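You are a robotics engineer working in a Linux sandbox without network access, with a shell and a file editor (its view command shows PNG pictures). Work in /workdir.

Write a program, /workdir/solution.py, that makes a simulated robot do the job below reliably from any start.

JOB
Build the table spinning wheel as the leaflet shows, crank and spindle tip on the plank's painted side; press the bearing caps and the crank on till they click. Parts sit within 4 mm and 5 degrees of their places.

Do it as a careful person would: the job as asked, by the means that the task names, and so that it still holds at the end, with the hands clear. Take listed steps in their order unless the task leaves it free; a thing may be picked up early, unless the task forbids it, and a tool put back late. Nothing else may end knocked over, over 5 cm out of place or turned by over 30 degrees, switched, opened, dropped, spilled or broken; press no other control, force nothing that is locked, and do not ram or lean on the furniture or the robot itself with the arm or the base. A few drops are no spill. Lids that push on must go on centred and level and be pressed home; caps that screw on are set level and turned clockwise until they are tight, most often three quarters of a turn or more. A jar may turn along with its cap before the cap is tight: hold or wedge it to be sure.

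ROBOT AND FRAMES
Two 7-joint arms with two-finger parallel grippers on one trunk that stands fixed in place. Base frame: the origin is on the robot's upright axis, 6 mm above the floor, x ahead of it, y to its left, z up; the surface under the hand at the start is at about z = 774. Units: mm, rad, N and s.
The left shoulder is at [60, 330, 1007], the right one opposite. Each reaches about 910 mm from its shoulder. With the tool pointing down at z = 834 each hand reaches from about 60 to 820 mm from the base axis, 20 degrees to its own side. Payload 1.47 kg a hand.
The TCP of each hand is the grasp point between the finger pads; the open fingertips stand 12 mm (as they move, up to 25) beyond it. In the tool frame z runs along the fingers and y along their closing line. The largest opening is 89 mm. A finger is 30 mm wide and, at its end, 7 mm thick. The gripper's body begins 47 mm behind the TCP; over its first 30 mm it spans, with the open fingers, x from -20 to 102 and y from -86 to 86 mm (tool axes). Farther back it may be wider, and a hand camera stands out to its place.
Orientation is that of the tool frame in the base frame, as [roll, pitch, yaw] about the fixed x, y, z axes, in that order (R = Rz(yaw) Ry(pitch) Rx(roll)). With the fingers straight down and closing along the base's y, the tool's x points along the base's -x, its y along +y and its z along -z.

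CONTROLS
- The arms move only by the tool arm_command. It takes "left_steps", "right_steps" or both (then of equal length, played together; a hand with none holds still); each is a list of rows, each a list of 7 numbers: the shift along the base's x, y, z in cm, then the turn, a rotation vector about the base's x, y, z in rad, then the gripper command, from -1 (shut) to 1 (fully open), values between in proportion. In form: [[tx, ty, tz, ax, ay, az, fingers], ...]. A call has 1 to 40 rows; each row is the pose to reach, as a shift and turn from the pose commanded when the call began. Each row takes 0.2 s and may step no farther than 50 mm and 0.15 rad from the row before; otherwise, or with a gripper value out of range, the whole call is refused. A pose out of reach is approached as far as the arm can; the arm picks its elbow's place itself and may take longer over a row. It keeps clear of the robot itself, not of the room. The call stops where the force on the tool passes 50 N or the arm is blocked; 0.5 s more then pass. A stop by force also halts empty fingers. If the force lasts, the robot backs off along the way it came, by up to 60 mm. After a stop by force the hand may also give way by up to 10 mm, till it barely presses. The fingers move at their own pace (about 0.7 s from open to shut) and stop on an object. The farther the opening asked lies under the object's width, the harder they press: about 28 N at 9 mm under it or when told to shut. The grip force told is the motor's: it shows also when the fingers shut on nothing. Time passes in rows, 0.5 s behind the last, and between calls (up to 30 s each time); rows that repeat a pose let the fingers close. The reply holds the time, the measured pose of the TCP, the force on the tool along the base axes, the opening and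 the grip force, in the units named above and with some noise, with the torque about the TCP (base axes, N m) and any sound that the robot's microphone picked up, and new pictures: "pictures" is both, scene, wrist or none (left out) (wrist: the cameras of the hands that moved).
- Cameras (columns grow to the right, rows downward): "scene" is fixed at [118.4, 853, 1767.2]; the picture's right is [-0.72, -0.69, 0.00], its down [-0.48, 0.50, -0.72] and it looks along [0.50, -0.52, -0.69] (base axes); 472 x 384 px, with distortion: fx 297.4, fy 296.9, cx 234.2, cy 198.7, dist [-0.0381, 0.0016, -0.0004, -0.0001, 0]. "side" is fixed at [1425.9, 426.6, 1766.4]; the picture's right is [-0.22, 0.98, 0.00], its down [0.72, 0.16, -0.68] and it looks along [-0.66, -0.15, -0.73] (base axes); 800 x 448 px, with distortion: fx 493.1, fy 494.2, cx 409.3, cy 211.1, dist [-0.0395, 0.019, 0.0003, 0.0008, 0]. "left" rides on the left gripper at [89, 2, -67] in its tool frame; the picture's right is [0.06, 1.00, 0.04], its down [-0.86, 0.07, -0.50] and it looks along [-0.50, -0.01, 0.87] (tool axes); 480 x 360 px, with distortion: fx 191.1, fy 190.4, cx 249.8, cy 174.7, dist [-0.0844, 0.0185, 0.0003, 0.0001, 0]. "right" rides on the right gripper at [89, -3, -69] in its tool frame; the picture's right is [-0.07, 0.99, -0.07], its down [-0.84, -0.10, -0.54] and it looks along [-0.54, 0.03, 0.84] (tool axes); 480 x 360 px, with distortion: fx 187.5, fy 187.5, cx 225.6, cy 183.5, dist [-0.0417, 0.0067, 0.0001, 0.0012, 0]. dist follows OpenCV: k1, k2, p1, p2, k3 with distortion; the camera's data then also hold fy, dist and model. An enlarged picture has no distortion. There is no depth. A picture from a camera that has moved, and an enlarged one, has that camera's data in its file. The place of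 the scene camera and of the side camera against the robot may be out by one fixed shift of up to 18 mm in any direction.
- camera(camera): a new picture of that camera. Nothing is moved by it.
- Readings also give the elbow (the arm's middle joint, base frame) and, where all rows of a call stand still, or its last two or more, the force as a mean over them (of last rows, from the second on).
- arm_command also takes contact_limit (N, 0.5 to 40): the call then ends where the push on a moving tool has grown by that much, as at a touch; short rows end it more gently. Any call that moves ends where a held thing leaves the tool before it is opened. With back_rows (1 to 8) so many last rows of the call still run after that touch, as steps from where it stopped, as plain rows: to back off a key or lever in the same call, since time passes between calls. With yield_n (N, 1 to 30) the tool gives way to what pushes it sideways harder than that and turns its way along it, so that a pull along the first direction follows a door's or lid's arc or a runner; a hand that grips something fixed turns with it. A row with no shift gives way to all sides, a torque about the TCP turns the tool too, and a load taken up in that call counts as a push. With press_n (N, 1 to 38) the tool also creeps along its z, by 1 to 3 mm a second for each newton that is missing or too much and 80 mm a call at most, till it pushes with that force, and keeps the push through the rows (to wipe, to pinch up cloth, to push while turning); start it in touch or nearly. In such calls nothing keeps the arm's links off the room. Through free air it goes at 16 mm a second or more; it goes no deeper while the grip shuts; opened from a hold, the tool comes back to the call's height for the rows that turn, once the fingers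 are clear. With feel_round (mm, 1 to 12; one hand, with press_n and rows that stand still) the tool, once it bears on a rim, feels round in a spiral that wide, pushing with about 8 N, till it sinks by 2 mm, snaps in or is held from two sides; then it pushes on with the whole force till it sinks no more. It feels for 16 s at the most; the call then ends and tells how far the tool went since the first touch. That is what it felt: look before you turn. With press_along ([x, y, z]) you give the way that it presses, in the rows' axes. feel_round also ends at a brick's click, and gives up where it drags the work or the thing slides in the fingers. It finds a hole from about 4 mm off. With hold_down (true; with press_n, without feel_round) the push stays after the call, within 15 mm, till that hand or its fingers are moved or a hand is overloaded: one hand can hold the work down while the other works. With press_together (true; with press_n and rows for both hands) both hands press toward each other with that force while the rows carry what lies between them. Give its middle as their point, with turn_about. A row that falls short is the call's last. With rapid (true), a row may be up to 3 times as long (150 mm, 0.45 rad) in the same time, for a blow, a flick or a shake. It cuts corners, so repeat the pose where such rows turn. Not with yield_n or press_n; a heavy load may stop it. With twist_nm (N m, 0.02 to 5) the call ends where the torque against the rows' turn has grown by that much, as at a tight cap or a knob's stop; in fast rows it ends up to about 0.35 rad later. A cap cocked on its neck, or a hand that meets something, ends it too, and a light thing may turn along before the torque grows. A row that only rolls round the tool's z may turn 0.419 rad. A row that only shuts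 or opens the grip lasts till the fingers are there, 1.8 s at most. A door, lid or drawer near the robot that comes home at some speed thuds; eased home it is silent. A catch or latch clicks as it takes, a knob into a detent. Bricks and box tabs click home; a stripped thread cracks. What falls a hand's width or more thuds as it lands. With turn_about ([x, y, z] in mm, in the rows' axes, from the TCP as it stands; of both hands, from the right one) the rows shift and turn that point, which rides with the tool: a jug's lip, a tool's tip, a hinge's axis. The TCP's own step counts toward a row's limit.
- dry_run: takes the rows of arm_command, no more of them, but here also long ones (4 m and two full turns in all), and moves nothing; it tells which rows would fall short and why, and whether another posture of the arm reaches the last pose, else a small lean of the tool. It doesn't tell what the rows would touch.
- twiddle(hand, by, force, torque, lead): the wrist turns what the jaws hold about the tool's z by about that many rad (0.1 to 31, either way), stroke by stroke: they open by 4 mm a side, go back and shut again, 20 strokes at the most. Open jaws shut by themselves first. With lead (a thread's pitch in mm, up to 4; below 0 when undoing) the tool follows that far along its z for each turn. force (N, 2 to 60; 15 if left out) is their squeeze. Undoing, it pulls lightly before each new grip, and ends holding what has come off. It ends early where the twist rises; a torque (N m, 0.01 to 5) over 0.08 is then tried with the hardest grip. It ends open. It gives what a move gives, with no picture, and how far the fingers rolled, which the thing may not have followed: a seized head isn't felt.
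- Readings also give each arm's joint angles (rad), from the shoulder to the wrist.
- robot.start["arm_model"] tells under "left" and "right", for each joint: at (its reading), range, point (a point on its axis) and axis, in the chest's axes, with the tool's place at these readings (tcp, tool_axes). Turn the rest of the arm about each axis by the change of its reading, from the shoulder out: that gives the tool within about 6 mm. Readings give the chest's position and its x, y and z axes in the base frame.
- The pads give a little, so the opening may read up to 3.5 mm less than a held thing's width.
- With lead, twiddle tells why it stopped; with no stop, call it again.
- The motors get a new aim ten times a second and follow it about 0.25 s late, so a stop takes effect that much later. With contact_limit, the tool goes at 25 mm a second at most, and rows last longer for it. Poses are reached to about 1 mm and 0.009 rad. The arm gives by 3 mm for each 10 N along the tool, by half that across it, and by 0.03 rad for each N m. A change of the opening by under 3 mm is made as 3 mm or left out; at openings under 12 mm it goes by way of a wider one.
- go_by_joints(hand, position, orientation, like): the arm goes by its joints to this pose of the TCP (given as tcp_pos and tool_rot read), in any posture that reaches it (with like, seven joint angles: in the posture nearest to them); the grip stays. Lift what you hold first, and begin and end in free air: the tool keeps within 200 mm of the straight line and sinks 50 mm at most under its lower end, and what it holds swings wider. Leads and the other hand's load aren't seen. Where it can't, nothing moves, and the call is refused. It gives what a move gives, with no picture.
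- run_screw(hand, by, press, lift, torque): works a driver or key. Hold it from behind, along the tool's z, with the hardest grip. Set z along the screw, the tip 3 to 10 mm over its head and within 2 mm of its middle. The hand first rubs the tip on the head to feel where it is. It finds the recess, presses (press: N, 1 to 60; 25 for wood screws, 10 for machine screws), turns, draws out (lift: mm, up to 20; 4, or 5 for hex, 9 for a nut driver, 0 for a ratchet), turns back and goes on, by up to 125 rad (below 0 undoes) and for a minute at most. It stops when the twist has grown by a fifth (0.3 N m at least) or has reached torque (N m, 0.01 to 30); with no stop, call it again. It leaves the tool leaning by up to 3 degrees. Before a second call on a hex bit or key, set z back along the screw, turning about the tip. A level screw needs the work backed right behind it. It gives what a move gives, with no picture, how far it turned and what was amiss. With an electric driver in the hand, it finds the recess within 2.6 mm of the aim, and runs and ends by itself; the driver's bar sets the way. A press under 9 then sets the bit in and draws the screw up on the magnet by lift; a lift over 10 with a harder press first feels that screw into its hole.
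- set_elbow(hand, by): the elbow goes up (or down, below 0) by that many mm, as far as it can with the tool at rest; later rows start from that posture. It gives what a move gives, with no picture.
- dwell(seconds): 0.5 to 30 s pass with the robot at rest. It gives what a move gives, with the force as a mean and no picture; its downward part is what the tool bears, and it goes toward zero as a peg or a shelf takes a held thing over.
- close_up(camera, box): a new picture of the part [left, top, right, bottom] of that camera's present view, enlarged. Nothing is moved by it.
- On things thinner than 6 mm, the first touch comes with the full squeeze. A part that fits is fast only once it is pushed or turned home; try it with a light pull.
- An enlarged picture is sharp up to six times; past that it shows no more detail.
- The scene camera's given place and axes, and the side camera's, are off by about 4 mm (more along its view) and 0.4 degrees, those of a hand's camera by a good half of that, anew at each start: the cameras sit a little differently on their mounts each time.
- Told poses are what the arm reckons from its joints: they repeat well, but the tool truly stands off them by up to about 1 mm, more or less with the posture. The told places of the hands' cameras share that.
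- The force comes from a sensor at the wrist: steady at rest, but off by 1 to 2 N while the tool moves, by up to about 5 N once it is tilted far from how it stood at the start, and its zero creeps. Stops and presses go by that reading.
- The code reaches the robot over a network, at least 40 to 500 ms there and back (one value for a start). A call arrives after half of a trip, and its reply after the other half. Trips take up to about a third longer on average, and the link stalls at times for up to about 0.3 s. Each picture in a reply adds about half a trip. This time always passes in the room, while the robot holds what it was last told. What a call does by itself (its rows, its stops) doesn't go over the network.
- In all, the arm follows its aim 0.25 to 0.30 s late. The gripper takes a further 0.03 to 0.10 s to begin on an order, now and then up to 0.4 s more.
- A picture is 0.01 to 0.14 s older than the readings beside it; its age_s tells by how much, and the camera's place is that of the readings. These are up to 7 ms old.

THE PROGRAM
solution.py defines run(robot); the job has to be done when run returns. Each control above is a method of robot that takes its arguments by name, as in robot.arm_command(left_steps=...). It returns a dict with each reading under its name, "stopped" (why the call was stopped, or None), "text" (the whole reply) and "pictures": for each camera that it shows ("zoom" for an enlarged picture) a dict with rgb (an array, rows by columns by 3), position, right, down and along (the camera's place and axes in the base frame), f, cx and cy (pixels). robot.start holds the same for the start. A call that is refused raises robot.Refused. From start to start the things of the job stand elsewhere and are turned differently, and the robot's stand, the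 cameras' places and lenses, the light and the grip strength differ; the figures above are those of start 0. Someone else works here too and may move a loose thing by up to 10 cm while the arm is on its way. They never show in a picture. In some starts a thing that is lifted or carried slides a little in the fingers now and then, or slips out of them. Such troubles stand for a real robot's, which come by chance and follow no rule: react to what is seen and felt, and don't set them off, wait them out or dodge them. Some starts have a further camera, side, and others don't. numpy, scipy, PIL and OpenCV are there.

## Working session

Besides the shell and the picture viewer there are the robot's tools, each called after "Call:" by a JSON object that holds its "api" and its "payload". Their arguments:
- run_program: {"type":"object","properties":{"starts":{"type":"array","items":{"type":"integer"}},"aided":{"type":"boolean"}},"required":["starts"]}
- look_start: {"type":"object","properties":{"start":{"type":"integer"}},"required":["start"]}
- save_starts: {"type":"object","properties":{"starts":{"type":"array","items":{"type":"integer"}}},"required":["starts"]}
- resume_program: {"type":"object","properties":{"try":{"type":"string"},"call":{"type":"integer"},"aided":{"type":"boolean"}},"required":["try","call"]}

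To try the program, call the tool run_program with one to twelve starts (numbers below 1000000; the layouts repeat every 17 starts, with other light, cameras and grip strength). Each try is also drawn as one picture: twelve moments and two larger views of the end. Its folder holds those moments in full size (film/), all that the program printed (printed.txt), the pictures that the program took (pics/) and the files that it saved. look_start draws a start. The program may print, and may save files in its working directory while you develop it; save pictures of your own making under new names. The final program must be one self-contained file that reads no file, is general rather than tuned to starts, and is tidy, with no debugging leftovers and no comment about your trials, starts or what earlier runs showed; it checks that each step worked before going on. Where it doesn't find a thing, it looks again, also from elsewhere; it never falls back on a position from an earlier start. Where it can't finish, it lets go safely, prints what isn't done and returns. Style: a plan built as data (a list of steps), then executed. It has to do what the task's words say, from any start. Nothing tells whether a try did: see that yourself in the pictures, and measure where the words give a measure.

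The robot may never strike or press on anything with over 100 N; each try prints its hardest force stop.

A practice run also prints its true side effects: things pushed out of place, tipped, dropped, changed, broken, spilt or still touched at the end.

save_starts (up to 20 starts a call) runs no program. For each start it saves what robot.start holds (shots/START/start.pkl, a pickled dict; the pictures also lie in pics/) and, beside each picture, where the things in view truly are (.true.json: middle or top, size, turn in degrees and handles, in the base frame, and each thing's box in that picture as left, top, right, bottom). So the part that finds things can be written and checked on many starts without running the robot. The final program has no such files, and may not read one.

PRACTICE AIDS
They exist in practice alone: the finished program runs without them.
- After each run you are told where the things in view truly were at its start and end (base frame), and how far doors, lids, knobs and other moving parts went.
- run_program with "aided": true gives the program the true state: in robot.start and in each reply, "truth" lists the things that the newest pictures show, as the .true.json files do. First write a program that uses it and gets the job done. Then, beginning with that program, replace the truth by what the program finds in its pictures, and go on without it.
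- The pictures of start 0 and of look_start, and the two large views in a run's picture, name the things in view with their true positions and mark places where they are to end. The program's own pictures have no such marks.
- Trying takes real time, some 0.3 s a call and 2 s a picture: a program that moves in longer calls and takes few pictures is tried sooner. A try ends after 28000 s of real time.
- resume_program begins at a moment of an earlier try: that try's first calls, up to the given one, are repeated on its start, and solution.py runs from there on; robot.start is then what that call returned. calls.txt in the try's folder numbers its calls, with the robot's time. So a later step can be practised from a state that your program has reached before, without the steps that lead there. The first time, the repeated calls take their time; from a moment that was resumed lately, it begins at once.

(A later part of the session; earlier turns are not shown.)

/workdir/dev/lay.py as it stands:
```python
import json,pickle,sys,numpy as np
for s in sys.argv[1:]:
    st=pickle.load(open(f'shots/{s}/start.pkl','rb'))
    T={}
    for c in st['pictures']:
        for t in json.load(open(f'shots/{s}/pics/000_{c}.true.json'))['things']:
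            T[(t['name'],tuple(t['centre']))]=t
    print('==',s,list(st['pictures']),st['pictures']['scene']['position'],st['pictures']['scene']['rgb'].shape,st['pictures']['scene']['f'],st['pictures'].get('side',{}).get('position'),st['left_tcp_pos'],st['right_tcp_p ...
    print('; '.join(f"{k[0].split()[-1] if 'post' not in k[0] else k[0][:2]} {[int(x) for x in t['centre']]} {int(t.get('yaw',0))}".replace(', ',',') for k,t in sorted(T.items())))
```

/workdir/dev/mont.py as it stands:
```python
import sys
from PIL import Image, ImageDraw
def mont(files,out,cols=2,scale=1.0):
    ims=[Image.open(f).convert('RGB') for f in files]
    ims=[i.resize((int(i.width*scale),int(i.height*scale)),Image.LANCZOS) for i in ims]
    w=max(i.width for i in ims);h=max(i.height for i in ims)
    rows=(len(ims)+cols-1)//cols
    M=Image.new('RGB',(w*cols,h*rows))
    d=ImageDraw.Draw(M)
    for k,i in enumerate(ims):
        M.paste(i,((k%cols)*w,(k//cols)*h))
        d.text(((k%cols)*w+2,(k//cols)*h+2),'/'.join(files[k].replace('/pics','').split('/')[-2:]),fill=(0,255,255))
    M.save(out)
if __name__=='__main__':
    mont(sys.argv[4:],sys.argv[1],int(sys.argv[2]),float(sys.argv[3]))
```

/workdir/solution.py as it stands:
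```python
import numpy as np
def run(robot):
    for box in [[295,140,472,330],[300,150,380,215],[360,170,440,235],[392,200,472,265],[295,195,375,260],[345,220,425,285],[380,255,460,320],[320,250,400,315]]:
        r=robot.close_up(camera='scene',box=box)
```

```bash
cd /workdir; cat > dev/sizes.py <<'EOF'
import json,pickle,sys,os,numpy as np
for s in sorted(map(int,os.listdir('shots')),key=lambda s:(s%17,s)):
    st=pickle.load(open(f'shots/{s}/start.pkl','rb'))
    T={}
    for c in st['pictures']:
        for t in json.load(open(f'shots/{s}/pics/000_{c}.true.json'))['things']:
            T[t['name']]=t
    o=[]
    for n in ['spinning wheel plank','tall post','short post','spoked wheel','green spindle','distaff','dressed wool cone','blue yarn bobbin','bearing cap','red crank']:
        t=T[n]; o.append('x'.join(str(int(x)) for x in t['size'])+('' if t['tilt'] in(0,90) else '/%d'%t['tilt']))
    p=T['spinning wheel plank']
    print(s,len(st['pictures']),' '.join(o),[int(x) for x in p['centre']],p['yaw'],int(T['red crank']['yaw']),[(n[:5],t['size']) for n,t in T.items() if 'board' in n and s<17])
EOF
python3 dev/sizes.py
```

```text
0 4 374x153x65 29x16x136 22x12x78 173x173x113 26x26x124 24x24x162 46x44x57 33x33x45 37x16x25 23x60x39 [512, -13, 806] 30.0 -49 []
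17 4 374x153x65 29x16x136 22x12x78 173x173x113 26x26x124 24x24x162 46x44x57 33x33x45 37x16x25 23x60x39 [512, -12, 806] 30.0 -49 []
34 4 374x153x65 29x16x136 22x12x78 173x173x113 26x26x124 24x24x162 46x44x57 33x33x45 37x16x25 23x60x39 [512, -12, 806] 30.0 -49 []
51 4 374x153x65 29x16x136 22x12x78 173x173x113 26x26x124 24x24x162 46x44x57 33x33x45 37x16x25 23x60x39 [512, -12, 806] 30.0 -49 []
1020 4 374x153x65 29x16x136 22x12x78 173x173x113 26x26x124 24x24x162 46x44x57 33x33x45 37x16x25 23x60x39 [512, -13, 806] 30.0 -49 []
1 4 354x145x61 28x15x129 20x11x74 164x164x107 24x24x117 22x22x154 44x42x54 32x32x43 35x15x23 21x57x37 [463, 94, 817] -24.0 135 [('spind', [205.0, 261.0, 47.0])]
18 4 354x145x61 28x15x129 20x11x74 164x164x107 24x24x117 22x22x154 44x42x54 32x32x43 35x15x23 21x57x37 [463, 94, 817] -24.0 135 []
35 4 354x145x61 28x15x129 20x11x74 164x164x107 24x24x117 22x22x154 44x42x54 32x32x43 35x15x23 21x57x37 [463, 94, 817] -24.0 135 []
52 4 354x145x61 28x15x129 20x11x74 164x164x107 24x24x117 22x22x154 44x42x54 32x32x43 35x15x23 21x57x37 [463, 94, 817] -24.0 135 []
1021 4 354x145x61 28x15x129 20x11x74 164x164x107 24x24x117 22x22x154 44x42x54 32x32x43 35x15x23 21x57x37 [463, 94, 817] -24.0 135 []
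2 4 362x149x63 29x15x132 21x11x75 168x168x110 25x25x120 23x23x157 45x43x55 32x32x44 36x15x24 22x58x38 [461, -7, 819] -2.0 7 [('spind', [210.0, 267.0, 48.0]), ('wheel', [210.0, 267.0, 114.0])]
1022 4 362x149x63 29x15x132 21x11x75 168x168x110 25x25x120 23x23x157 45x43x55 32x32x44 36x15x24 22x58x38 [461, -7, 819] -2.0 7 []
3 4 374x154x65 30x16x136 22x12x78 173x173x113 26x26x124 24x24x163 46x44x57 33x33x45 37x16x25 23x60x39 [542, 63, 820] 123.0 -13 [('spind', [217.0, 276.0, 49.0])]
1023 4 374x154x65 30x16x136 22x12x78 173x173x113 26x26x124 24x24x163 46x44x57 33x33x45 37x16x25 23x60x39 [542, 63, 820] 123.0 -13 []
4 4 355x146x62 28x15x129 21x11x74 164x164x107 24x24x118 22x22x154 44x42x54 32x32x43 35x15x23 21x57x37 [661, 78, 801] -147.0 -175 [('spind', [205.0, 261.0, 47.0])]
1024 4 355x146x62 28x15x129 21x11x74 164x164x107 24x24x118 22x22x154 44x42x54 32x32x43 35x15x23 21x57x37 [661, 78, 801] -147.0 -175 []
5 4 366x150x64 29x15x133 21x12x76 170x170x111 25x25x121 23x23x159 45x43x56 33x33x44 37x15x24 22x59x39 [525, 22, 816] -21.0 -93 [('spind', [212.0, 270.0, 48.0])]
1025 4 366x150x64 29x15x133 21x12x76 170x170x111 25x25x121 23x23x159 45x43x56 33x33x44 37x15x24 22x59x39 [525, 22, 816] -21.0 -93 []
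6 4 370x152x64 29x16x134 21x12x77 171x171x112 25x25x123 23x23x161 46x44x57 33x33x45 37x16x24 22x60x39 [537, -116, 821] 135.0 149 []
1026 4 370x152x64 29x16x134 21x12x77 171x171x112 25x25x123 23x23x161 46x44x57 33x33x45 37x16x24 22x60x39 [537, -116, 821] 135.0 149 []
7 4 362x148x63 29x15x131 21x11x75 168x168x109 25x25x120 23x23x157 45x43x55 32x32x44 36x15x24 22x58x38 [484, 149, 807] 158.0 79 [('spind', [209.0, 267.0, 48.0]), ('wheel', [209.0, 267.0, 114.0])]
1027 4 362x148x63 29x15x131 21x11x75 168x168x109 25x25x120 23x23x157 45x43x55 32x32x44 36x15x24 22x58x38 [484, 149, 807] 158.0 79 []
8 4 365x150x63 29x15x133 21x12x76 169x169x110 25x25x121 23x23x158 45x43x56 33x33x44 37x15x24 22x59x38 [488, -98, 802] 144.0 62 [('spind', [211.0, 269.0, 48.0])]
1028 4 365x150x63 29x15x133 21x12x76 169x169x110 25x25x121 23x23x158 45x43x56 33x33x44 37x15x24 22x59x38 [488, -98, 802] 144.0 62 []
9 4 375x154x65 30x16x136 22x12x78 174x174x113 26x26x124 24x24x163 46x44x57 34x34x45 38x16x25 23x60x39 [626, -100, 811] 98.0 -163 []
1029 4 375x154x65 30x16x136 22x12x78 174x174x113 26x26x124 24x24x163 46x44x57 34x34x45 38x16x25 23x60x39 [626, -100, 811] 98.0 -163 []
10 4 366x150x64 29x15x133 21x12x76 170x170x111 25x25x121 23x23x159 45x43x56 33x33x44 37x15x24 22x59x39 [504, 123, 820] -4.0 -98 [('wheel', [212.0, 270.0, 116.0])]
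1030 4 366x150x64 29x15x133 21x12x76 170x170x111 25x25x121 23x23x159 45x43x56 33x33x44 37x15x24 22x59x39 [504, 123, 820] -4.0 -98 []
11 4 368x151x64 29x15x134 21x12x76 170x170x111 25x25x122 23x23x160 45x43x56 33x33x44 37x15x24 22x59x39 [489, 77, 819] 73.0 48 [('spind', [213.0, 271.0, 48.0]), ('wheel', [213.0, 271.0, 116.0])]
1031 4 368x151x64 29x15x134 21x12x76 170x170x111 25x25x122 23x23x160 45x43x56 33x33x44 37x15x24 22x59x39 [489, 77, 819] 73.0 48 []
12 4 377x155x65 30x16x137 22x12x78 174x174x114 26x26x125 24x24x163 47x44x57 34x34x46 38x16x25 23x61x40 [600, 82, 822] -19.0 -115 [('spind', [218.0, 277.0, 50.0])]
1032 4 377x155x65 30x16x137 22x12x78 174x174x114 26x26x125 24x24x163 47x44x57 34x34x46 38x16x25 23x61x40 [600, 82, 822] -19.0 -115 []
13 4 361x148x63 28x15x131 21x11x75 167x167x109 25x25x120 23x23x157 45x42x55 32x32x44 36x15x24 22x58x38 [524, 12, 813] 22.0 12 [('spind', [209.0, 266.0, 47.0])]
14 4 359x147x62 28x15x130 21x11x75 166x166x109 25x25x119 23x23x156 44x42x55 32x32x43 36x15x24 22x58x38 [510, 129, 819] 120.0 80 [('spind', [208.0, 265.0, 47.0])]
15 4 364x149x63 29x15x132 21x11x76 169x169x110 25x25x121 23x23x158 45x43x56 33x33x44 36x15x24 22x59x38 [540, 121, 818] 140.0 49 [('wheel', [211.0, 268.0, 115.0]), ('spind', [211.0, 268.0, 48.0])]
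16 4 374x154x65 30x16x136 22x12x78 173x173x113 26x26x124 24x24x162 46x44x57 33x33x45 37x16x25 23x60x39 [542, 167, 807] 15.0 121 []
1019 4 374x154x65 30x16x136 22x12x78 173x173x113 26x26x124 24x24x162 46x44x57 33x33x45 37x16x25 23x60x39 [542, 168, 807] 15.0 121 []
```

```bash
cd /workdir
cat > dev/base.py <<'EOF'
import numpy as np, pickle
from scipy.spatial.transform import Rotation as Rot
def pose(R=None,p=(0,0,0)):
    T=np.eye(4)
    if R is not None: T[:3,:3]=R
    T[:3,3]=p; return T
def rv(v): return Rot.from_rotvec(v).as_matrix()
def Rz(a): return rv([0,0,a])
def Ry(a): return rv([0,a,0])
def Rx(a): return rv([a,0,0])
DOWN=np.diag([-1.,1,-1])
class B:
    def __init__(s,robot):
        s.r=robot; s.last=robot.start; s.cmd={h:s.tcp(h) for h in('left','right')}; s.g={h:s.last[h+'_gripper_width']/44.5-1 for h in s.cmd}; s.log=[]
        s.mount={}
        for h in s.cmd:
            p=robot.start['pictures'].get(h) or robot.camera(camera=h)['pictures'][h]
            s.mount[h]=np.linalg.inv(s.tcp(h))@pose(np.array([p['right'],p['down'],p['along']]).T,p['position'])
        s.pics=dict(robot.start['pictures'])
    def tcp(s,h): return pose(Rot.from_euler('xyz',s.last[h+'_tool_rot']).as_matrix(),s.last[h+'_tcp_pos'])
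    def move(s,h,T,g=None,step=40,hold=0,**kw):
        if g is not None: s.g[h]=g
        A=s.cmd[h]; d=T[:3,3]-A[:3,3]; w=Rot.from_matrix(T[:3,:3]@A[:3,:3].T).as_rotvec()
        n=int(max(np.linalg.norm(d)/step,np.linalg.norm(w)/.14))+1
        rows=[[*(d*k/n/10),*(w*k/n),s.g[h]] for k in list(range(1,n+1))+[n]*hold]
        s.last=s.r.arm_command(**{h+'_steps':[[float(x) for x in r] for r in rows]},**kw); s.cmd[h]=T.copy()
        e=s.tcp(h)[:3,3]-T[:3,3]
        print(h,'to',T[:3,3].round(1),'err',e.round(1),Rot.from_matrix(s.tcp(h)[:3,:3]@T[:3,:3].T).as_rotvec().round(4),s.last['stopped'],s.last[h+'_gripper_width'],s.last[h+'_ft_force'],s.last[h+'_joint angles'])
        if s.last['stopped'] or np.linalg.norm(e)>5: s.cmd[h]=s.tcp(h); print(s.last['text'])
        return s.last
    def zoom(s,c,P,rad,tag=''):
        p=s.pics[c]
        C=s.tcp(c)@s.mount[c] if c in s.mount else pose(np.array([p['right'],p['down'],p['along']]).T,p['position'])
        q=C[:3,:3].T@(np.array(P)-C[:3,3]); x=q[:2]/q[2]; r2=x@x; x=x*(1+p['dist'][0]*r2+p['dist'][1]*r2*r2)
        u,v=x*p['f']+[p['cx'],p['cy']]; H,W=p['rgb'].shape[:2]; hh=max(rad/q[2]*p['f'],H/12); ww=hh*W/H
        u=np.clip(u,ww,W-ww); v=np.clip(v,hh,H-hh)
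        box=[int(round(t)) for t in(u-ww,v-hh,u+ww,v+hh)]
        r=s.r.close_up(camera=c,box=box)
        s.log.append(dict(tag=tag,cam=c,box=box,pic=r['pictures']['zoom'],tcp={h:s.tcp(h) for h in s.cmd},w={h:s.last[h+'_gripper_width'] for h in s.cmd},truth=r.get('truth')))
        return r
    def save(s): pickle.dump(dict(start=s.r.start,log=s.log),open('log.pkl','wb'))
EOF
cat dev/base.py > solution.py; cat >> solution.py <<'EOF'
def run(robot):
    b=B(robot)
    def view(h,P,yaw,dist=260,tilt=0):
        R=Rz(yaw)@DOWN@Ry(tilt)
        c=pose(R)@b.mount[h]
        ray=c[:3,:3]@np.array([0,-0.1,1]); ray/=np.linalg.norm(ray)
        return b.move(h,pose(R,np.array(P)-ray*dist-c[:3,3]))
    r=view('right',[512,-13,800],0,330); print(r['text']); print(list(r))
    r=b.zoom('right',[512,-13,800],200,'plank');print(r['text'],list(r))
    r=robot.camera(camera='right');print(r['text'],list(r))
    print(robot.dry_run(right_steps=[[10,0,0,0,0,0,1],[60,0,0,0,0,0,1],[0,0,0,0,0,3,1]]))
    view('right',[512,-13,800],1.5,300); b.zoom('right',[512,-13,800],150,'plank')
    b.zoom('right',[430,-60,800],50,'plank');b.zoom('right',[640,60,800],50,'plank');b.zoom('right',[590,-30,820],50,'plank')
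    for yaw in (1.5,0,-1.2):
        b.move('right',pose(b.cmd['right'][:3,:3],[*b.cmd['right'][:2,3],1060]))
        view('right',[590,-380,850],yaw,310)
        for n,P,rad in [('wb',[580,-370,830],170),('wheel',[667,-406,887],100),('axle',[625,-395,887],30),('tall',[586,-333,855],65),('cap',[514,-300,808],25),('cap2',[483,-409,808],25)]:
            b.zoom('right',P,rad,n)
    b.move('right',pose(DOWN,[350,-330,1060]))
    for yaw in (0,-1.5,1.0):
        view('left',[690,280,810],yaw,320)
        for n,P,rad in [('sb',[690,280,810],170),('spindle',[706,182,818],65),('crank',[576,254,815],40),('short',[640,379,828],40),('cone',[727,229,824],35),('bobbin',[727,327,818],30),('distaff',[814,288,868],70)]:
            b.zoom('left',P,rad,n)
    for yaw,g in((0.2,1),(0.2,0),(0.2,-.5),(0.2,-1),(-1.37,-1)):
        b.move('left',pose(Rz(0.2)@Ry(-0.65)@Rz(yaw-0.2)@DOWN,[560,250,1050]),g,hold=4)
        b.zoom('side',(b.tcp('left')@[0,0,-60,1])[:3],110,'grip')
    b.save()
EOF
```

```text
(no output)
```

Call:
{"api": "run_program", "payload": {"starts": [0], "aided": true}}

```text
start 0: the program crashed; ended at 11 s after 12 calls; force stops 0; side effects: none; picture: runs/005_start0/film.png
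truly, at the start (base frame, mm): spinning wheel plank middle [512.0, -13.0, 806.0], turned 30.0 degrees; tall post middle [586.0, -333.0, 847.0], turned 76.0 degrees; short post middle [640.0, 379.0, 818.0], turned 64.0 degrees; tall post middle [560.0, -427.0, 847.0], turned 75.0 degrees; short post middle [609.0, 317.0, 818.0], turned -26.0 degrees; spoked wheel middle [667.0, -406.0, 887.0], turned -105.0 degrees; green spindle middle [706.0, 182.0, 818.0], turned -116.0 degrees; distaff middle [814.0, 288.0, 860.0], turned 155.0 degrees; dressed wool cone middle [727.0, 229.0, 824.0], turned -91.0 degrees; blue yarn bobbin middle [727.0, 327.0, 818.0], turned 99.0 degrees; bearing cap middle [514.0, -300.0, 808.0], turned -10.0 degrees; bearing cap middle [483.0, -409.0, 808.0], turned -59.0 degrees; red crank middle [576.0, 254.0, 815.0], turned -49.0 degrees; small green t-shirt middle [466.0, 748.0, 809.0], its own corners (two of the hem, then the upper outer ends) [[441.0, 702.0, 781.0], [453.0, 766.0, 781.0], [453.0, 835.0, 781.0], [497.0, 679.0, 781.0]], the middle of its top edge [485.0, 801.0, 802.0], 20% lying open; small wicker basket middle [460.0, 747.0, 811.0], turned -95.0 degrees; saffron mortar middle [677.0, 646.0, 808.0], turned -95.0 degrees
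truly, at the end (base frame, mm): spinning wheel plank middle [512.0, -13.0, 806.0], turned 30.0 degrees; tall post middle [586.0, -333.0, 847.0], turned 76.0 degrees; short post middle [640.0, 379.0, 818.0], turned 64.0 degrees; tall post middle [560.0, -427.0, 847.0], turned 75.0 degrees; short post middle [609.0, 317.0, 818.0], turned -26.0 degrees; spoked wheel middle [667.0, -406.0, 887.0], turned -105.0 degrees; green spindle middle [706.0, 182.0, 818.0], turned -116.0 degrees; distaff middle [814.0, 288.0, 860.0], turned 155.0 degrees; dressed wool cone middle [727.0, 229.0, 824.0], turned -91.0 degrees; blue yarn bobbin middle [727.0, 327.0, 818.0], turned 99.0 degrees; bearing cap middle [514.0, -300.0, 808.0], turned -10.0 degrees; bearing cap middle [483.0, -409.0, 808.0], turned -59.0 degrees; red crank middle [576.0, 254.0, 815.0], turned -49.0 degrees; small green t-shirt middle [466.0, 748.0, 809.0], its own corners (two of the hem, then the upper outer ends) [[441.0, 702.0, 781.0], [453.0, 766.0, 781.0], [453.0, 835.0, 781.0], [497.0, 679.0, 781.0]], the middle of its top edge [485.0, 801.0, 802.0], 20% lying open; small wicker basket middle [460.0, 747.0, 811.0], turned -95.0 degrees; saffron mortar middle [677.0, 646.0, 808.0], turned -95.0 degrees
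0.0]
left_gripper_width: 88.8
left_finger_force: 0.2
left_joint angles: [-0.724, -0.267, -0.096, 2.11, -0.028, 1.299, 2.332]
left_elbow: [35.9, 316.2, 1303.1]
right_tcp_pos: [503.2, -56.2, 1034.1]
right_tool_rot: [3.136, 0.0, -1.883]
right_ft_force: [-0.1, -0.1, -0.4]
right_moment: [0.01, -0.01, 0.0]
right_gripper_width: 88.8
right_finger_force: 0.0
right_joint angles: [-0.19, 1.587, 2.361, 1.552, -1.606, 2.36, -3.058]
right_elbow: [355.1, -349.0, 1039.9]
right hand out of reach, approached as far as the arm can: row 2 (row 2: joint 7 at its end (1 is at the shoulder); short by 26.0 mm and 0.0 rad)
right joints allow a turn about the tool's z of: [6.109, 0.0]
chest position: [0.0, 0.1, 1007.1]
chest axes: [[1.0, 0.0, 0.0], [0.0, 1.0, 0.0], [0.0, 0.0, 1.0]]
right to [ 592.9 -433.1 1054.8] err [-88.8 374.3 -21.9] [ 0.0011  0.0055 -0.2434] None 88.8 [0.0, -0.1, -0.4] [-0.199, 1.588, 2.36, 1.557, -1.604, 2.36, -3.06]
clock: 10.8
left_tcp_pos: [328.7, 626.6, 1039.1]
left_tool_rot: [3.141, -0.002, -3.142]
left_ft_force: [0.2, -0.2, 0.1]
left_moment: [0.03, 0.03, 0.0]
left_gripper_width: 88.8
left_finger_force: 0.1
left_joint angles: [-0.724, -0.267, -0.096, 2.108, -0.026, 1.299, 2.332]
left_elbow: [35.9, 316.2, 1303.1]
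right_tcp_pos: [504.1, -58.8, 1032.9]
right_tool_rot: [3.136, 0.0, -1.885]
right_ft_force: [0.0, -0.1, -0.4]
right_moment: [0.0, -0.01, 0.01]
right_gripper_width: 88.8
right_finger_force: 0.1
right_joint angles: [-0.199, 1.588, 2.36, 1.557, -1.604, 2.36, -3.06]
right_elbow: [355.0, -351.9, 1038.9]
right hand out of reach, approached as far as the arm can: row 1 (row 1: joint 7 at its end (1 is at the shoulder); short by 36.0 mm and 0.035 rad)
right joints allow a turn about the tool's z of: [6.109, 0.0]
chest position: [0.0, 0.0, 1007.1]
chest axes: [[1.0, 0.0, 0.0], [0.0, 1.0, 0.0], [0.0, 0.0, 1.0]]
Traceback (most recent call last):
  File "solution.py", line 59, in run
    b.zoom('right',P,rad,n)
    ~~~~~~^^^^^^^^^^^^^^^^^
  File "solution.py", line 38, in zoom
    r=s.r.close_up(camera=c,box=box)
Refused: -202 is not a number from 0 to 480
```

```bash
cd /workdir; D=$(ls -d runs/*|tail -1); ls $D; cut -c1-1500 $D/printed.txt
```

```text
calls.txt
film
film.png
pics
printed.txt
solution.py
right to [ 450.1  -20.3 1022.5] err [0.7 0.1 1. ] [-0.0016 -0.      0.0006] None 88.8 [-0.3, 0.2, 0.4] [1.075, 0.077, -0.419, 1.796, 0.031, 1.278, -2.494]
clock: 1.7
left_tcp_pos: [328.5, 626.6, 1039.2]
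left_tool_rot: [3.141, 0.0, -3.142]
left_ft_force: [0.2, -0.3, -0.1]
left_moment: [0.05, 0.03, 0.0]
left_gripper_width: 88.8
left_finger_force: 0.1
left_joint angles: [-0.726, -0.267, -0.096, 2.11, -0.028, 1.299, 2.33]
left_elbow: [36.1, 316.1, 1303.1]
right_tcp_pos: [450.8, -20.2, 1023.5]
right_tool_rot: [-3.14, 0.0, -3.141]
right_ft_force: [-0.3, 0.2, 0.4]
right_moment: [-0.04, -0.05, -0.01]
right_gripper_width: 88.8
right_finger_force: 0.1
right_joint angles: [1.075, 0.077, -0.419, 1.796, 0.031, 1.278, -2.494]
right_elbow: [111.9, -278.9, 1296.3]
right joints allow a turn about the tool's z of: [5.585, -0.524]
chest position: [0.0, -0.1, 1007.1]
chest axes: [[1.0, 0.0, 0.0], [0.0, 1.0, 0.0001], [0.0, -0.0001, 1.0]]
['stopped', 'text', 'clock', 'left_tcp_pos', 'left_tool_rot', 'left_ft_force', 'left_moment', 'left_gripper_width', 'left_finger_force', 'left_joint angles', 'left_elbow', 'right_tcp_pos', 'right_tool_rot', 'right_ft_force', 'right_moment', 'right_gripper_width', 'right_finger_force', 'right_joint angles', 'right_elbow', "right joints allow a turn about the tool's z of", 'chest position', 'chest axes', 'truth', 'pictures']
1.51 times; it has an f, cx and cy of its own ['stopped', 'text', '1.51 times; it has an f, cx and cy of its own', 'truth', 'pictures']
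taken ['stopped', 'text', 'taken', 'truth', 'pictures']
{'stopped': None, 'text': 'right hand would fall short: row 2, 3 (row 2: the arm is stretched; short by 396.0 mm and 0.0 rad; another posture of the arm reaches the last pose)', 'right hand would fall short': 'row 2, 3 (row 2: the arm is stretched; short by 396.0 mm and 0.0 rad; another posture of the arm reaches the last pose)', 'truth': [{'name': 'spinning wheel plank', 'centre': [512.0, -13.0, 806.0], 'size': [374.0, 153.0, 65.0], 'yaw': 30.0, 'tilt': 0, 'foot_top_z': [774.0, 839.0]}, {'name': 'tall post', 'centre': [586.0, -333.0, 847.0], 'size': [29.0, 16.0, 136.0], 'yaw': 76.0, 'tilt': 0, 'foot_top_z': [779.0, 915.0]}, {'name': 'short post', 'centre': [640.0, 379.0, 818.0], 'size': [22.0, 12.0, 78.0], 'yaw': 64.0, 'tilt': 0, 'foot_top_z': [779.0, 857.0]}, {'name': 'tall post', 'centre': [560.0, -427.0, 847.0], 'size': [29.0, 16.0, 136.0], 'yaw': 75.0, 'tilt': 0, 'foot_top_z': [779.0, 915.0]}, {'name': 'short post', 'centre': [609.0, 317.0, 818.0], 'size': [22.0, 12.0, 78.0], 'yaw': -26.0, 'tilt': 0, 'foot_top_z': [779.0, 857.0]}, {'name': 'spoked wheel', 'centre': [667.0, -406.0, 887.0], 'size': [173.0, 173.0, 113.0], 'yaw': -105.0, 'tilt': 90, 'foot_top_z': [800.0, 973.0]}, {'name': 'green spindle', 'centre': [706.0, 182.0, 818.0], 'size': [26.0, 26.0, 124.0], 'yaw': -116.0, 'tilt': 90, 'foot_top_z': [805.0, 831.0]}, {'name': 'distaff', 'centre': [814.0, 288.0, 860.0], 'size': [24.0, 24.0, 162.0], 'yaw': 155.0, 'tilt': 0, 'foot_top_z': [779.0, 941.0]}, {'name': 'dresse
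right to [514.9 -61.5 995.9] err [-10.3   5.9   3.3] [ 0.006   0.0046 -0.2304] None 88.8 [-0.4, 0.0, -0.3] [-0.297, 1.592, 2.232, 1.639, -1.538, 2.227, -3.061]
clock: 7.3
left_tcp_pos: [329.0, 626.5, 1039.0]
left_tool_rot: [3.141, -0.002, -3.142]
left_ft_force: [0.1, -0.3, -0.1]
left_moment: [0.05, 0.02, 0.0]
left_gripper_width: 88.8
left_finger_force: 0.1
left_joint angles: [-0.724, -0.267, -0.096, 2.11, -0.028, 1.299, 2.332]
left_elbow: [37.0, 316.1, 1303.2]
right_tcp_pos: [504.6, -55.6, 999.2]
right_tool_rot: [3.136, 0.005, -1.872]
right_ft_force: [-0.4, 0.0, -0.3]
right_moment: [0.01, -0.05, -0.01]
right_gripper_width: 88.8
right_finger_force: 0.0
right_joint angles: [-0.297, 1.592, 2.232, 1.639, -1.538, 2.227, -3.061]
right_elbow: [352.8, -376.0, 1033.0]
right hand out of reach, approached as far as the arm can: row 10 (row 10: joint 7 at its end (1 is at the shoulder); short by 5.0 mm and 0.105 rad)
right joints allow a turn about the tool's z of: [6.109, 0.0]
chest position: [0.0, 0.1, 1007.1]
chest axes: [[1.0, 0.0, 0.0], [0.0, 1.0, -0.0001], [0.0, 0.0001, 1.0]]
right to [ 504.6  -55.6 1060. ] err [ -1.4  -0.6 -25.9] [-0.0048  0.0015 -0.011 ] None 88.8 [-0.1, -0.1, -0.4] [-0.19, 1.587, 2.361, 1.552, -1.606, 2.36, -3.058]
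clock: 9.8
left_tcp_pos: [328.7, 626.6, 1039.1]
left_tool_rot: [3.141, -0.002, -3.142]
left_ft_force: [0.1, -0.3, 0.2]
left_moment: [0.05, 0.01, 0.0]
left_gripper_width: 88.8
left_finger_force: 0.2
left_joint angles: [-0.724, -0.267, -0.096, 2.11, -0.028, 1.299, 2.332]
left_elbow: [35.9, 316.2, 1303.1]
right_tcp_pos: [503.2, -56.2, 1034.1]
right_tool_rot: [3.136, 0.0, -1.883]
right_ft_force: [-0.1, -0.1, -0.4]
right_moment: [0.01, -0.01, 0.0]
right_gripper_width: 88.8
right_finger_force: 0.0
right_joint angles: [-0.19, 1.587, 2.361, 1.552, -1.606, 2.36, -3.058]
right_elbow: [355.1, -349.0, 1039.9]
right hand out of reach, approached as far as the arm can: row 2 (row 2: joint 7 at its end (1 is at the shoulder); short by 26.0 mm and 0.0 rad)
right joints allow a turn about the tool's z of: [6.109, 0.0]
chest position: [0.0, 0.1, 1007.1]
chest axes: [[1.0, 0.0, 0.0], [0.0, 1.0, 0.0], [0.0, 0.0, 1.0]]
right to [ 592.9 -433.1 1054.8] err [-88.8 374.3 -21.9] [ 0.0011  0.0055 -0.2434] None 88.8 [0.0, -0.1, -0.4] [-0.199, 1.588, 2.36, 1.557, -1.604, 2.36, -3.06]
clock: 10.8
left_tcp_pos: [328.7, 626.6, 1039.1]
left_tool_rot: [3.141, -0.002, -3.142]
left_ft_force: [0.2, -0.2, 0.1]
left_moment: [0.03, 0.03, 0.0]
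left_gripper_width: 88.8
left_finger_force: 0.1
left_joint angles: [-0.724, -0.267, -0.096, 2.108, -0.026, 1.299, 2.332]
left_elbow: [35.9, 316.2, 1303.1]
right_tcp_pos: [504.1, -58.8, 1032.9]
right_tool_rot: [3.136, 0.0, -1.885]
right_ft_force: [0.0, -0.1, -0.4]
right_moment: [0.0, -0.01, 0.01]
right_gripper_width: 88.8
right_finger_force: 0.1
right_joint angles: [-0.199, 1.588, 2.36, 1.557, -1.604, 2.36, -3.06]
right_elbow: [355.0, -351.9, 1038.9]
right hand out of reach, approached as far as the arm can: row 1 (row 1: joint 7 at its end (1 is at the shoulder); short by 36.0 mm and 0.035 rad)
right joints allow a turn about the tool's z of: [6.109, 0.0]
chest position: [0.0, 0.0, 1007.1]
chest axes: [[1.0, 0.0, 0.0], [0.0, 1.0, 0.0], [0.0, 0.0, 1.0]]
Traceback (most recent call last):
  File "solution.py", line 59, in run
    b.zoom('right',P,rad,n)
    ~~~~~~^^^^^^^^^^^^^^^^^
  File "solution.py", line 38, in zoom
    r=s.r.close_up(camera=c,box=box)
Refused: -202 is not a number from 0 to 480
```

```bash
cd /workdir
python3 - <<'EOF'
s=open('dev/base.py').read()
s=s.replace("class B:",'''def unit(v): return np.asarray(v,float)/np.linalg.norm(v)
SH={'left':np.array([60,330,1007.]),'right':np.array([60,-330,1007.])}
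def wrist(h,p,z):
    w7=p-246.8*z-SH[h]; a=unit([w7[0],w7[1],0]); L1,L2=np.hypot(293,52.5),np.hypot(342.5,77.5)
    for _ in range(12):
        u=unit(a-(a@z)*z); w=w7-76*u; D=np.linalg.norm(w); r=np.hypot(*w[:2])
        ang=np.arctan2(r,w[2])+np.arccos(np.clip((L2*L2+D*D-L1*L1)/(2*L2*D),-1,1))+np.arctan2(77.5,342.5)
        a=np.array([w[0]/r*np.sin(ang),w[1]/r*np.sin(ang),np.cos(ang)])
    return u,D
def roll(h,T):
    u,D=wrist(h,T[:3,3],T[:3,2]); return np.arctan2(np.cross(u,T[:3,0])@T[:3,2],u@T[:3,0])
class B:''')
a=s.index("        A=s.cmd[h]; d=");b=s.index("        e=s.tcp(h)")
s=s[:a]+'''        A=s.cmd[h]; d=T[:3,3]-A[:3,3]; r0,r1=roll(h,A),roll(h,T)
        q7=s.last[h+'_joint angles'][6]*(1 if h=='right' else -1); r0+=2*np.pi*round((q7-r0)/2/np.pi)
        n=int(max(np.linalg.norm(d)/step,(abs(r1-r0)+np.linalg.norm(d)/300+2*np.linalg.norm(A[:3,2]-T[:3,2]))/.14))+1
        Ts=[]
        for k in list(range(1,n+1))+[n]*hold:
            f=k/n; p=A[:3,3]+f*d; z=unit(A[:3,2]*(1-f)+f*T[:3,2]); x=rv(z*(r0+f*(r1-r0)))@wrist(h,p,z)[0]
            Ts.append(pose(np.array([x,np.cross(z,x),z]).T,p))
        for i in range(0,len(Ts),40):
            A=s.cmd[h]
            rows=[[*((X[:3,3]-A[:3,3])/10),*Rot.from_matrix(X[:3,:3]@A[:3,:3].T).as_rotvec(),s.g[h]] for X in Ts[i:i+40]]
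            s.last=s.r.arm_command(**{h+'_steps':[[float(x) for x in r] for r in rows]},**kw); s.cmd[h]=Ts[i:i+40][-1]
        print('roll %.2f D %.0f'%(r1,wrist(h,T[:3,3],T[:3,2])[1]),end=' ')
'''+s[b:]
s=s.replace("print(s.last['text'])","print([l for l in s.last['text'].split('\\n') if 'reach' in l])")
s=s.replace("hh=max(rad/q[2]*p['f'],H/12)","hh=min(max(rad/q[2]*p['f'],H/12),H/2)")
open('dev/base.py','w').write(s)
t=open('solution.py').read(); t=t[t.index('def run(robot)'):]
t=t.replace("print(r['text']); print(list(r))","").replace("print(r['text'],list(r))","")
t='\n'.join(l for l in t.split('\n') if 'dry_run' not in l)
t=t.replace("in (1.5,0,-1.2)","in (1.3,2.9,-1.5,-0.6)").replace("in (0,-1.5,1.0)","in (-0.6,-2.0,1.0)").replace("pose(DOWN,[350","pose(Rz(-1.5)@DOWN,[350").replace("(0.2,1),(0.2,0),(0.2,-.5),(0.2,-1),(-1.37,-1)","(0.4,1),(0.4,0),(0.4,-.5),(0.4,-1),(1.77,-1),(3.34,0)")
open('solution.py','w').write(s+t)
EOF
```

```text
(no output)
```

Call:
{"api": "run_program", "payload": {"starts": [0], "aided": true}}

```text
start 0: the program ran to its end; ended at 80 s after 77 calls; force stops 0; side effects: none; picture: runs/006_start0/film.png
truly, at the start (base frame, mm): spinning wheel plank middle [512.0, -13.0, 806.0], turned 30.0 degrees; tall post middle [586.0, -333.0, 847.0], turned 76.0 degrees; short post middle [640.0, 379.0, 818.0], turned 64.0 degrees; tall post middle [560.0, -427.0, 847.0], turned 75.0 degrees; short post middle [609.0, 317.0, 818.0], turned -26.0 degrees; spoked wheel middle [667.0, -406.0, 887.0], turned -105.0 degrees; green spindle middle [706.0, 182.0, 818.0], turned -116.0 degrees; distaff middle [814.0, 288.0, 860.0], turned 155.0 degrees; dressed wool cone middle [727.0, 229.0, 824.0], turned -91.0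 degrees; blue yarn bobbin middle [727.0, 327.0, 818.0], turned 99.0 degrees; bearing cap middle [514.0, -300.0, 808.0], turned -10.0 degrees; bearing cap middle [483.0, -409.0, 808.0], turned -59.0 degrees; red crank middle [576.0, 254.0, 815.0], turned -49.0 degrees; small green t-shirt middle [466.0, 748.0, 809.0], its own corners (two of the hem, then the upper outer ends) [[441.0, 702.0, 781.0], [453.0, 766.0, 781.0], [453.0, 835.0, 781.0], [497.0, 679.0, 781.0]], the middle of its top edge [485.0, 801.0, 802.0], 20% lying open; small wicker basket middle [460.0, 747.0, 811.0], turned -95.0 degrees; saffron mortar middle [677.0, 646.0, 808.0], turned -95.0 degrees
truly, at the end (base frame, mm): spinning wheel plank middle [512.0, -13.0, 806.0], turned 30.0 degrees; tall post middle [586.0, -333.0, 847.0], turned 76.0 degrees; short post middle [640.0, 379.0, 818.0], turned 64.0 degrees; tall post middle [560.0, -427.0, 847.0], turned 75.0 degrees; short post middle [609.0, 317.0, 818.0], turned -26.0 degrees; spoked wheel middle [667.0, -406.0, 887.0], turned -105.0 degrees; green spindle middle [706.0, 182.0, 818.0], turned -116.0 degrees; distaff middle [814.0, 288.0, 860.0], turned 155.0 degrees; dressed wool cone middle [727.0, 229.0, 824.0], turned -91.0 degrees; blue yarn bobbin middle [727.0, 327.0, 818.0], turned 99.0 degrees; bearing cap middle [514.0, -300.0, 808.0], turned -10.0 degrees; bearing cap middle [483.0, -409.0, 808.0], turned -59.0 degrees; red crank middle [576.0, 254.0, 815.0], turned -49.0 degrees; spindle parts board middle [696.0, 269.0, 799.0], turned -116.0 degrees; wheel parts board middle [611.0, -390.0, 833.0], turned -105.0 degrees
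truly, parts that move: pepper mill crank turns from 0 (shut) to 360 (open) degrees: 0 at the start, 0 to 0 on the way, 0 at the end
6] None 88.8 [0.0, 0.0, 0.1] [0.389, 0.476, -0.696, 1.257, 0.298, 1.513, -0.028]
roll 0.15 D 591 right to [ 642.8 -386.2 1060. ] err [-0.1 -0.1  0.2] [ 0.003   0.0013 -0.0004] None 88.8 [-0.5, 0.3, -0.2] [0.384, 0.476, -0.696, 1.241, 0.3, 1.527, -0.024]
roll -1.64 D 533 right to [ 579.6 -327.8 1054.8] err [-0.2  0.  -0.1] [ 0.0003 -0.0036  0.0004] None 88.8 [-0.3, 0.4, -0.1] [0.38, 0.147, -0.412, 1.625, 0.059, 1.379, -1.681]
roll -1.64 D 535 right to [ 579.6 -327.8 1060. ] err [-0.  -0.2  0.1] [ 0.0002 -0.0036 -0.0026] None 88.8 [-0.4, 0.1, -0.3] [0.379, 0.148, -0.412, 1.607, 0.059, 1.395, -1.679]
roll -2.59 D 503 right to [ 542.7 -355.7 1054.8] err [-0.3 -0.5 -0.3] [ 0.0005 -0.0003  0.0014] None 88.8 [-0.2, 0.2, -0.3] [0.323, 0.012, -0.379, 1.777, 0.005, 1.353, -2.602]
roll -1.64 D 368 right to [ 350. -330. 1060.] err [-0.8  0.2 -0.7] [-0.0069 -0.0021  0.0004] None 88.8 [-0.2, -0.2, 0.1] [0.279, -0.67, -0.194, 2.347, -0.127, 1.456, -1.499]
roll -2.58 D 589 left to [ 656.6  308.5 1035.5] err [-0.2 -0.1  0.2] [-0.0002  0.0026 -0.0026] None 88.8 [0.2, -0.4, 0.1] [-0.187, 0.456, 0.314, 1.258, -0.138, 1.45, 2.655]
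roll -1.16 D 639 left to [ 712.4  317.8 1035.5] err [-0.1 -0.5 -0.4] [-0.003   0.0031 -0.0026] None 88.8 [0.0, -0.3, -0.1] [-0.162, 0.796, 0.44, 0.733, -0.307, 1.662, 1.269]
roll 2.00 D 599 left to [ 662.5  245.7 1035.5] err [-0.4 -0.   0.2] [ 0.0023 -0.0057 -0.0014] None 88.8 [0.2, -0.1, -0.3] [-0.497, 0.712, 1.091, 1.171, -0.621, 1.585, -1.686]
roll 2.17 D 371 left to [ 560.  250. 1050.] err [ 0.3 -0.3  0.4] [-0.0018 -0.0032  0.0021] None 88.8 [-0.4, -2.5, 0.0] [-1.792, 0.531, 2.187, 2.269, -1.08, 0.862, -1.785]
roll 2.17 D 371 left to [ 560.  250. 1050.] err [ 0.3 -0.3  0.3] [-0.0026 -0.0014  0.0021] None 44.4 [-0.2, -2.7, 0.2] [-1.792, 0.531, 2.187, 2.269, -1.08, 0.862, -1.785]
roll 2.17 D 371 left to [ 560.  250. 1050.] err [ 0.3 -0.4  0.4] [-0.0026 -0.0014  0.0021] None 22.6 [-0.3, -2.6, 0.2] [-1.792, 0.531, 2.187, 2.269, -1.08, 0.862, -1.785]
roll 2.17 D 371 left to [ 560.  250. 1050.] err [ 0.3 -0.3  0.4] [-0.0018 -0.0032  0.0021] None 0.0 [-0.3, -2.7, 0.0] [-1.792, 0.531, 2.187, 2.269, -1.08, 0.862, -1.785]
roll 0.80 D 371 left to [ 560.  250. 1050.] err [ 0.6 -0.1 -0.2] [-0.0008  0.0013 -0.0006] None 0.0 [-0.5, -3.0, 0.2] [-1.99, 0.422, 2.32, 2.285, -0.944, 0.75, -0.499]
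roll -0.77 D 371 left to [ 560.  250. 1050.] err [ 0.3  0.  -0.3] [ 0.0024 -0.0026 -0.0026] None 44.4 [-0.1, -2.5, 0.3] [-2.206, 0.354, 2.492, 2.302, -0.834, 0.672, 1.002]
```

```bash
cd /workdir; D=$(ls -d runs/*|tail -1); ls $D/pics/*.png | tr '\n' ' ' | sed "s#$D/pics/##g"; cut -c1-300 $D/printed.txt | head -12
```

```text
000_left.png 000_right.png 000_scene.png 000_side.png 002_zoom.png 003_right.png 006_zoom.png 007_zoom.png 008_zoom.png 009_zoom.png 013_zoom.png 014_zoom.png 015_zoom.png 016_zoom.png 017_zoom.png 018_zoom.png 022_zoom.png 023_zoom.png 024_zoom.png 025_zoom.png 026_zoom.png 027_zoom.png 031_zoom.png 032_zoom.png 033_zoom.png 034_zoom.png 035_zoom.png 036_zoom.png 040_zoom.png 041_zoom.png 042_zoom.png 043_zoom.png 044_zoom.png 045_zoom.png 049_zoom.png 050_zoom.png 051_zoom.png 052_zoom.png 053_zoom.png 054_zoom.png 056_zoom.png 058_zoom.png 059_zoom.png 060_zoom.png 061_zoom.png 062_zoom.png 064_zoom.png 065_zoom.png 068_zoom.png 069_zoom.png 070_zoom.png 071_zoom.png 072_zoom.png 073_zoom.png 074_zoom.png 077_zoom.png 079_zoom.png 081_zoom.png 084_zoom.png 087_zoom.png 089_zoom.png roll -2.47 D 497 right to [ 450.1  -20.3 1022.5] err [ 0.9 -0.3 -0.3] [-0.0004 -0.002  -0.0016] None 88.8 [0.0, 0.2, 0.5] [1.075, 0.073, -0.421, 1.803, 0.031, 1.271, -2.494]
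roll 2.17 D 510 right to [514.9 -61.5 995.9] err [-0.2  0.   0.1] [ 0.0001  0.0016 -0.0004] None 88.8 [-0.2, 0.1, -0.4] [1.243, 0.246, -0.796, 1.733, 0.187, 1.241, 2.044]
roll 2.17 D 543 right to [ 514.9  -61.5 1060. ] err [-0.4  0.  -0.7] [0.0002 0.0036 0.0026] None 88.8 [0.0, 0.2, -0.7] [1.22, 0.232, -0.791, 1.564, 0.168, 1.419, 2.056]
roll 1.65 D 543 right to [ 582.3 -432.6 1054.8] err [-0.4 -0.6  0.1] [-0.0024 -0.001   0.0006] None 88.8 [-0.1, -0.2, -0.3] [0.677, 0.319, -1.045, 1.557, 0.278, 1.424, 1.456]
roll 1.65 D 546 right to [ 582.3 -432.6 1060. ] err [-0.2 -0.6  0.1] [-0.0004 -0.0015  0.0006] None 88.8 [-0.1, 0.3, -0.3] [0.672, 0.319, -1.045, 1.539, 0.278, 1.44, 1.456]
roll 0.15 D 589 right to [ 642.8 -386.2 1054.8] err [-0.  -0.3  0.4] [0.0013 0.0028 0.0006] None 88.8 [0.0, 0.0, 0.1] [0.389, 0.476, -0.696, 1.257, 0.298, 1.513, -0.028]
roll 0.15 D 591 right to [ 642.8 -386.2 1060. ] err [-0.1 -0.1  0.2] [ 0.003   0.0013 -0.0004] None 88.8 [-0.5, 0.3, -0.2] [0.384, 0.476, -0.696, 1.241, 0.3, 1.527, -0.024]
roll -1.64 D 533 right to [ 579.6 -327.8 1054.8] err [-0.2  0.  -0.1] [ 0.0003 -0.0036  0.0004] None 88.8 [-0.3, 0.4, -0.1] [0.38, 0.147, -0.412, 1.625, 0.059, 1.379, -1.681]
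roll -1.64 D 535 right to [ 579.6 -327.8 1060. ] err [-0.  -0.2  0.1] [ 0.0002 -0.0036 -0.0026] None 88.8 [-0.4, 0.1, -0.3] [0.379, 0.148, -0.412, 1.607, 0.059, 1.395, -1.679]
roll -2.59 D 503 right to [ 542.7 -355.7 1054.8] err [-0.3 -0.5 -0.3] [ 0.0005 -0.0003  0.0014] None 88.8 [-0.2, 0.2, -0.3] [0.323, 0.012, -0.379, 1.777, 0.005, 1.353, -2.602]
roll -1.64 D 368 right to [ 350. -330. 1060.] err [-0.8  0.2 -0.7] [-0.0069 -0.0021  0.0004] None 88.8 [-0.2, -0.2, 0.1] [0.279, -0.67, -0.194, 2.347, -0.127, 1.456, -1.499]
roll -2.58 D 589 left to [ 656.6  308.5 1035.5] err [-0.2 -0.1  0.2] [-0.0002  0.0026 -0.0026] None 88.8 [0.2, -0.4, 0.1] [-0.187, 0.456, 0.314, 1.258, -0.138, 1.45, 2.655]
```

```bash
cd /workdir; cd runs/006_start0/pics; python3 /workdir/dev/mont.py /workdir/tmp/a.png 4 1 003_right.png 006_zoom.png 007_zoom.png 009_zoom.png 013_zoom.png 014_zoom.png 015_zoom.png 016_zoom.png 017_zoom.png 032_zoom.png 033_zoom.png 035_zoom.png 041_zoom.png 042_zoom.png 043_zoom.png 045_zoom.png;  python3 /workdir/dev/mont.py /workdir/tmp/b.png 4 1 049_zoom.png 05[0-4]_zoom.png 056_zoom.png 059_zoom.png 060_zoom.png 061_zoom.png 069_zoom.png 070_zoom.png; python3 /workdir/dev/mont.py /workdir/tmp/c.png 3 0.75 077_zoom.png 079_zoom.png 08*_zoom.png
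```

```text
(no output)
```

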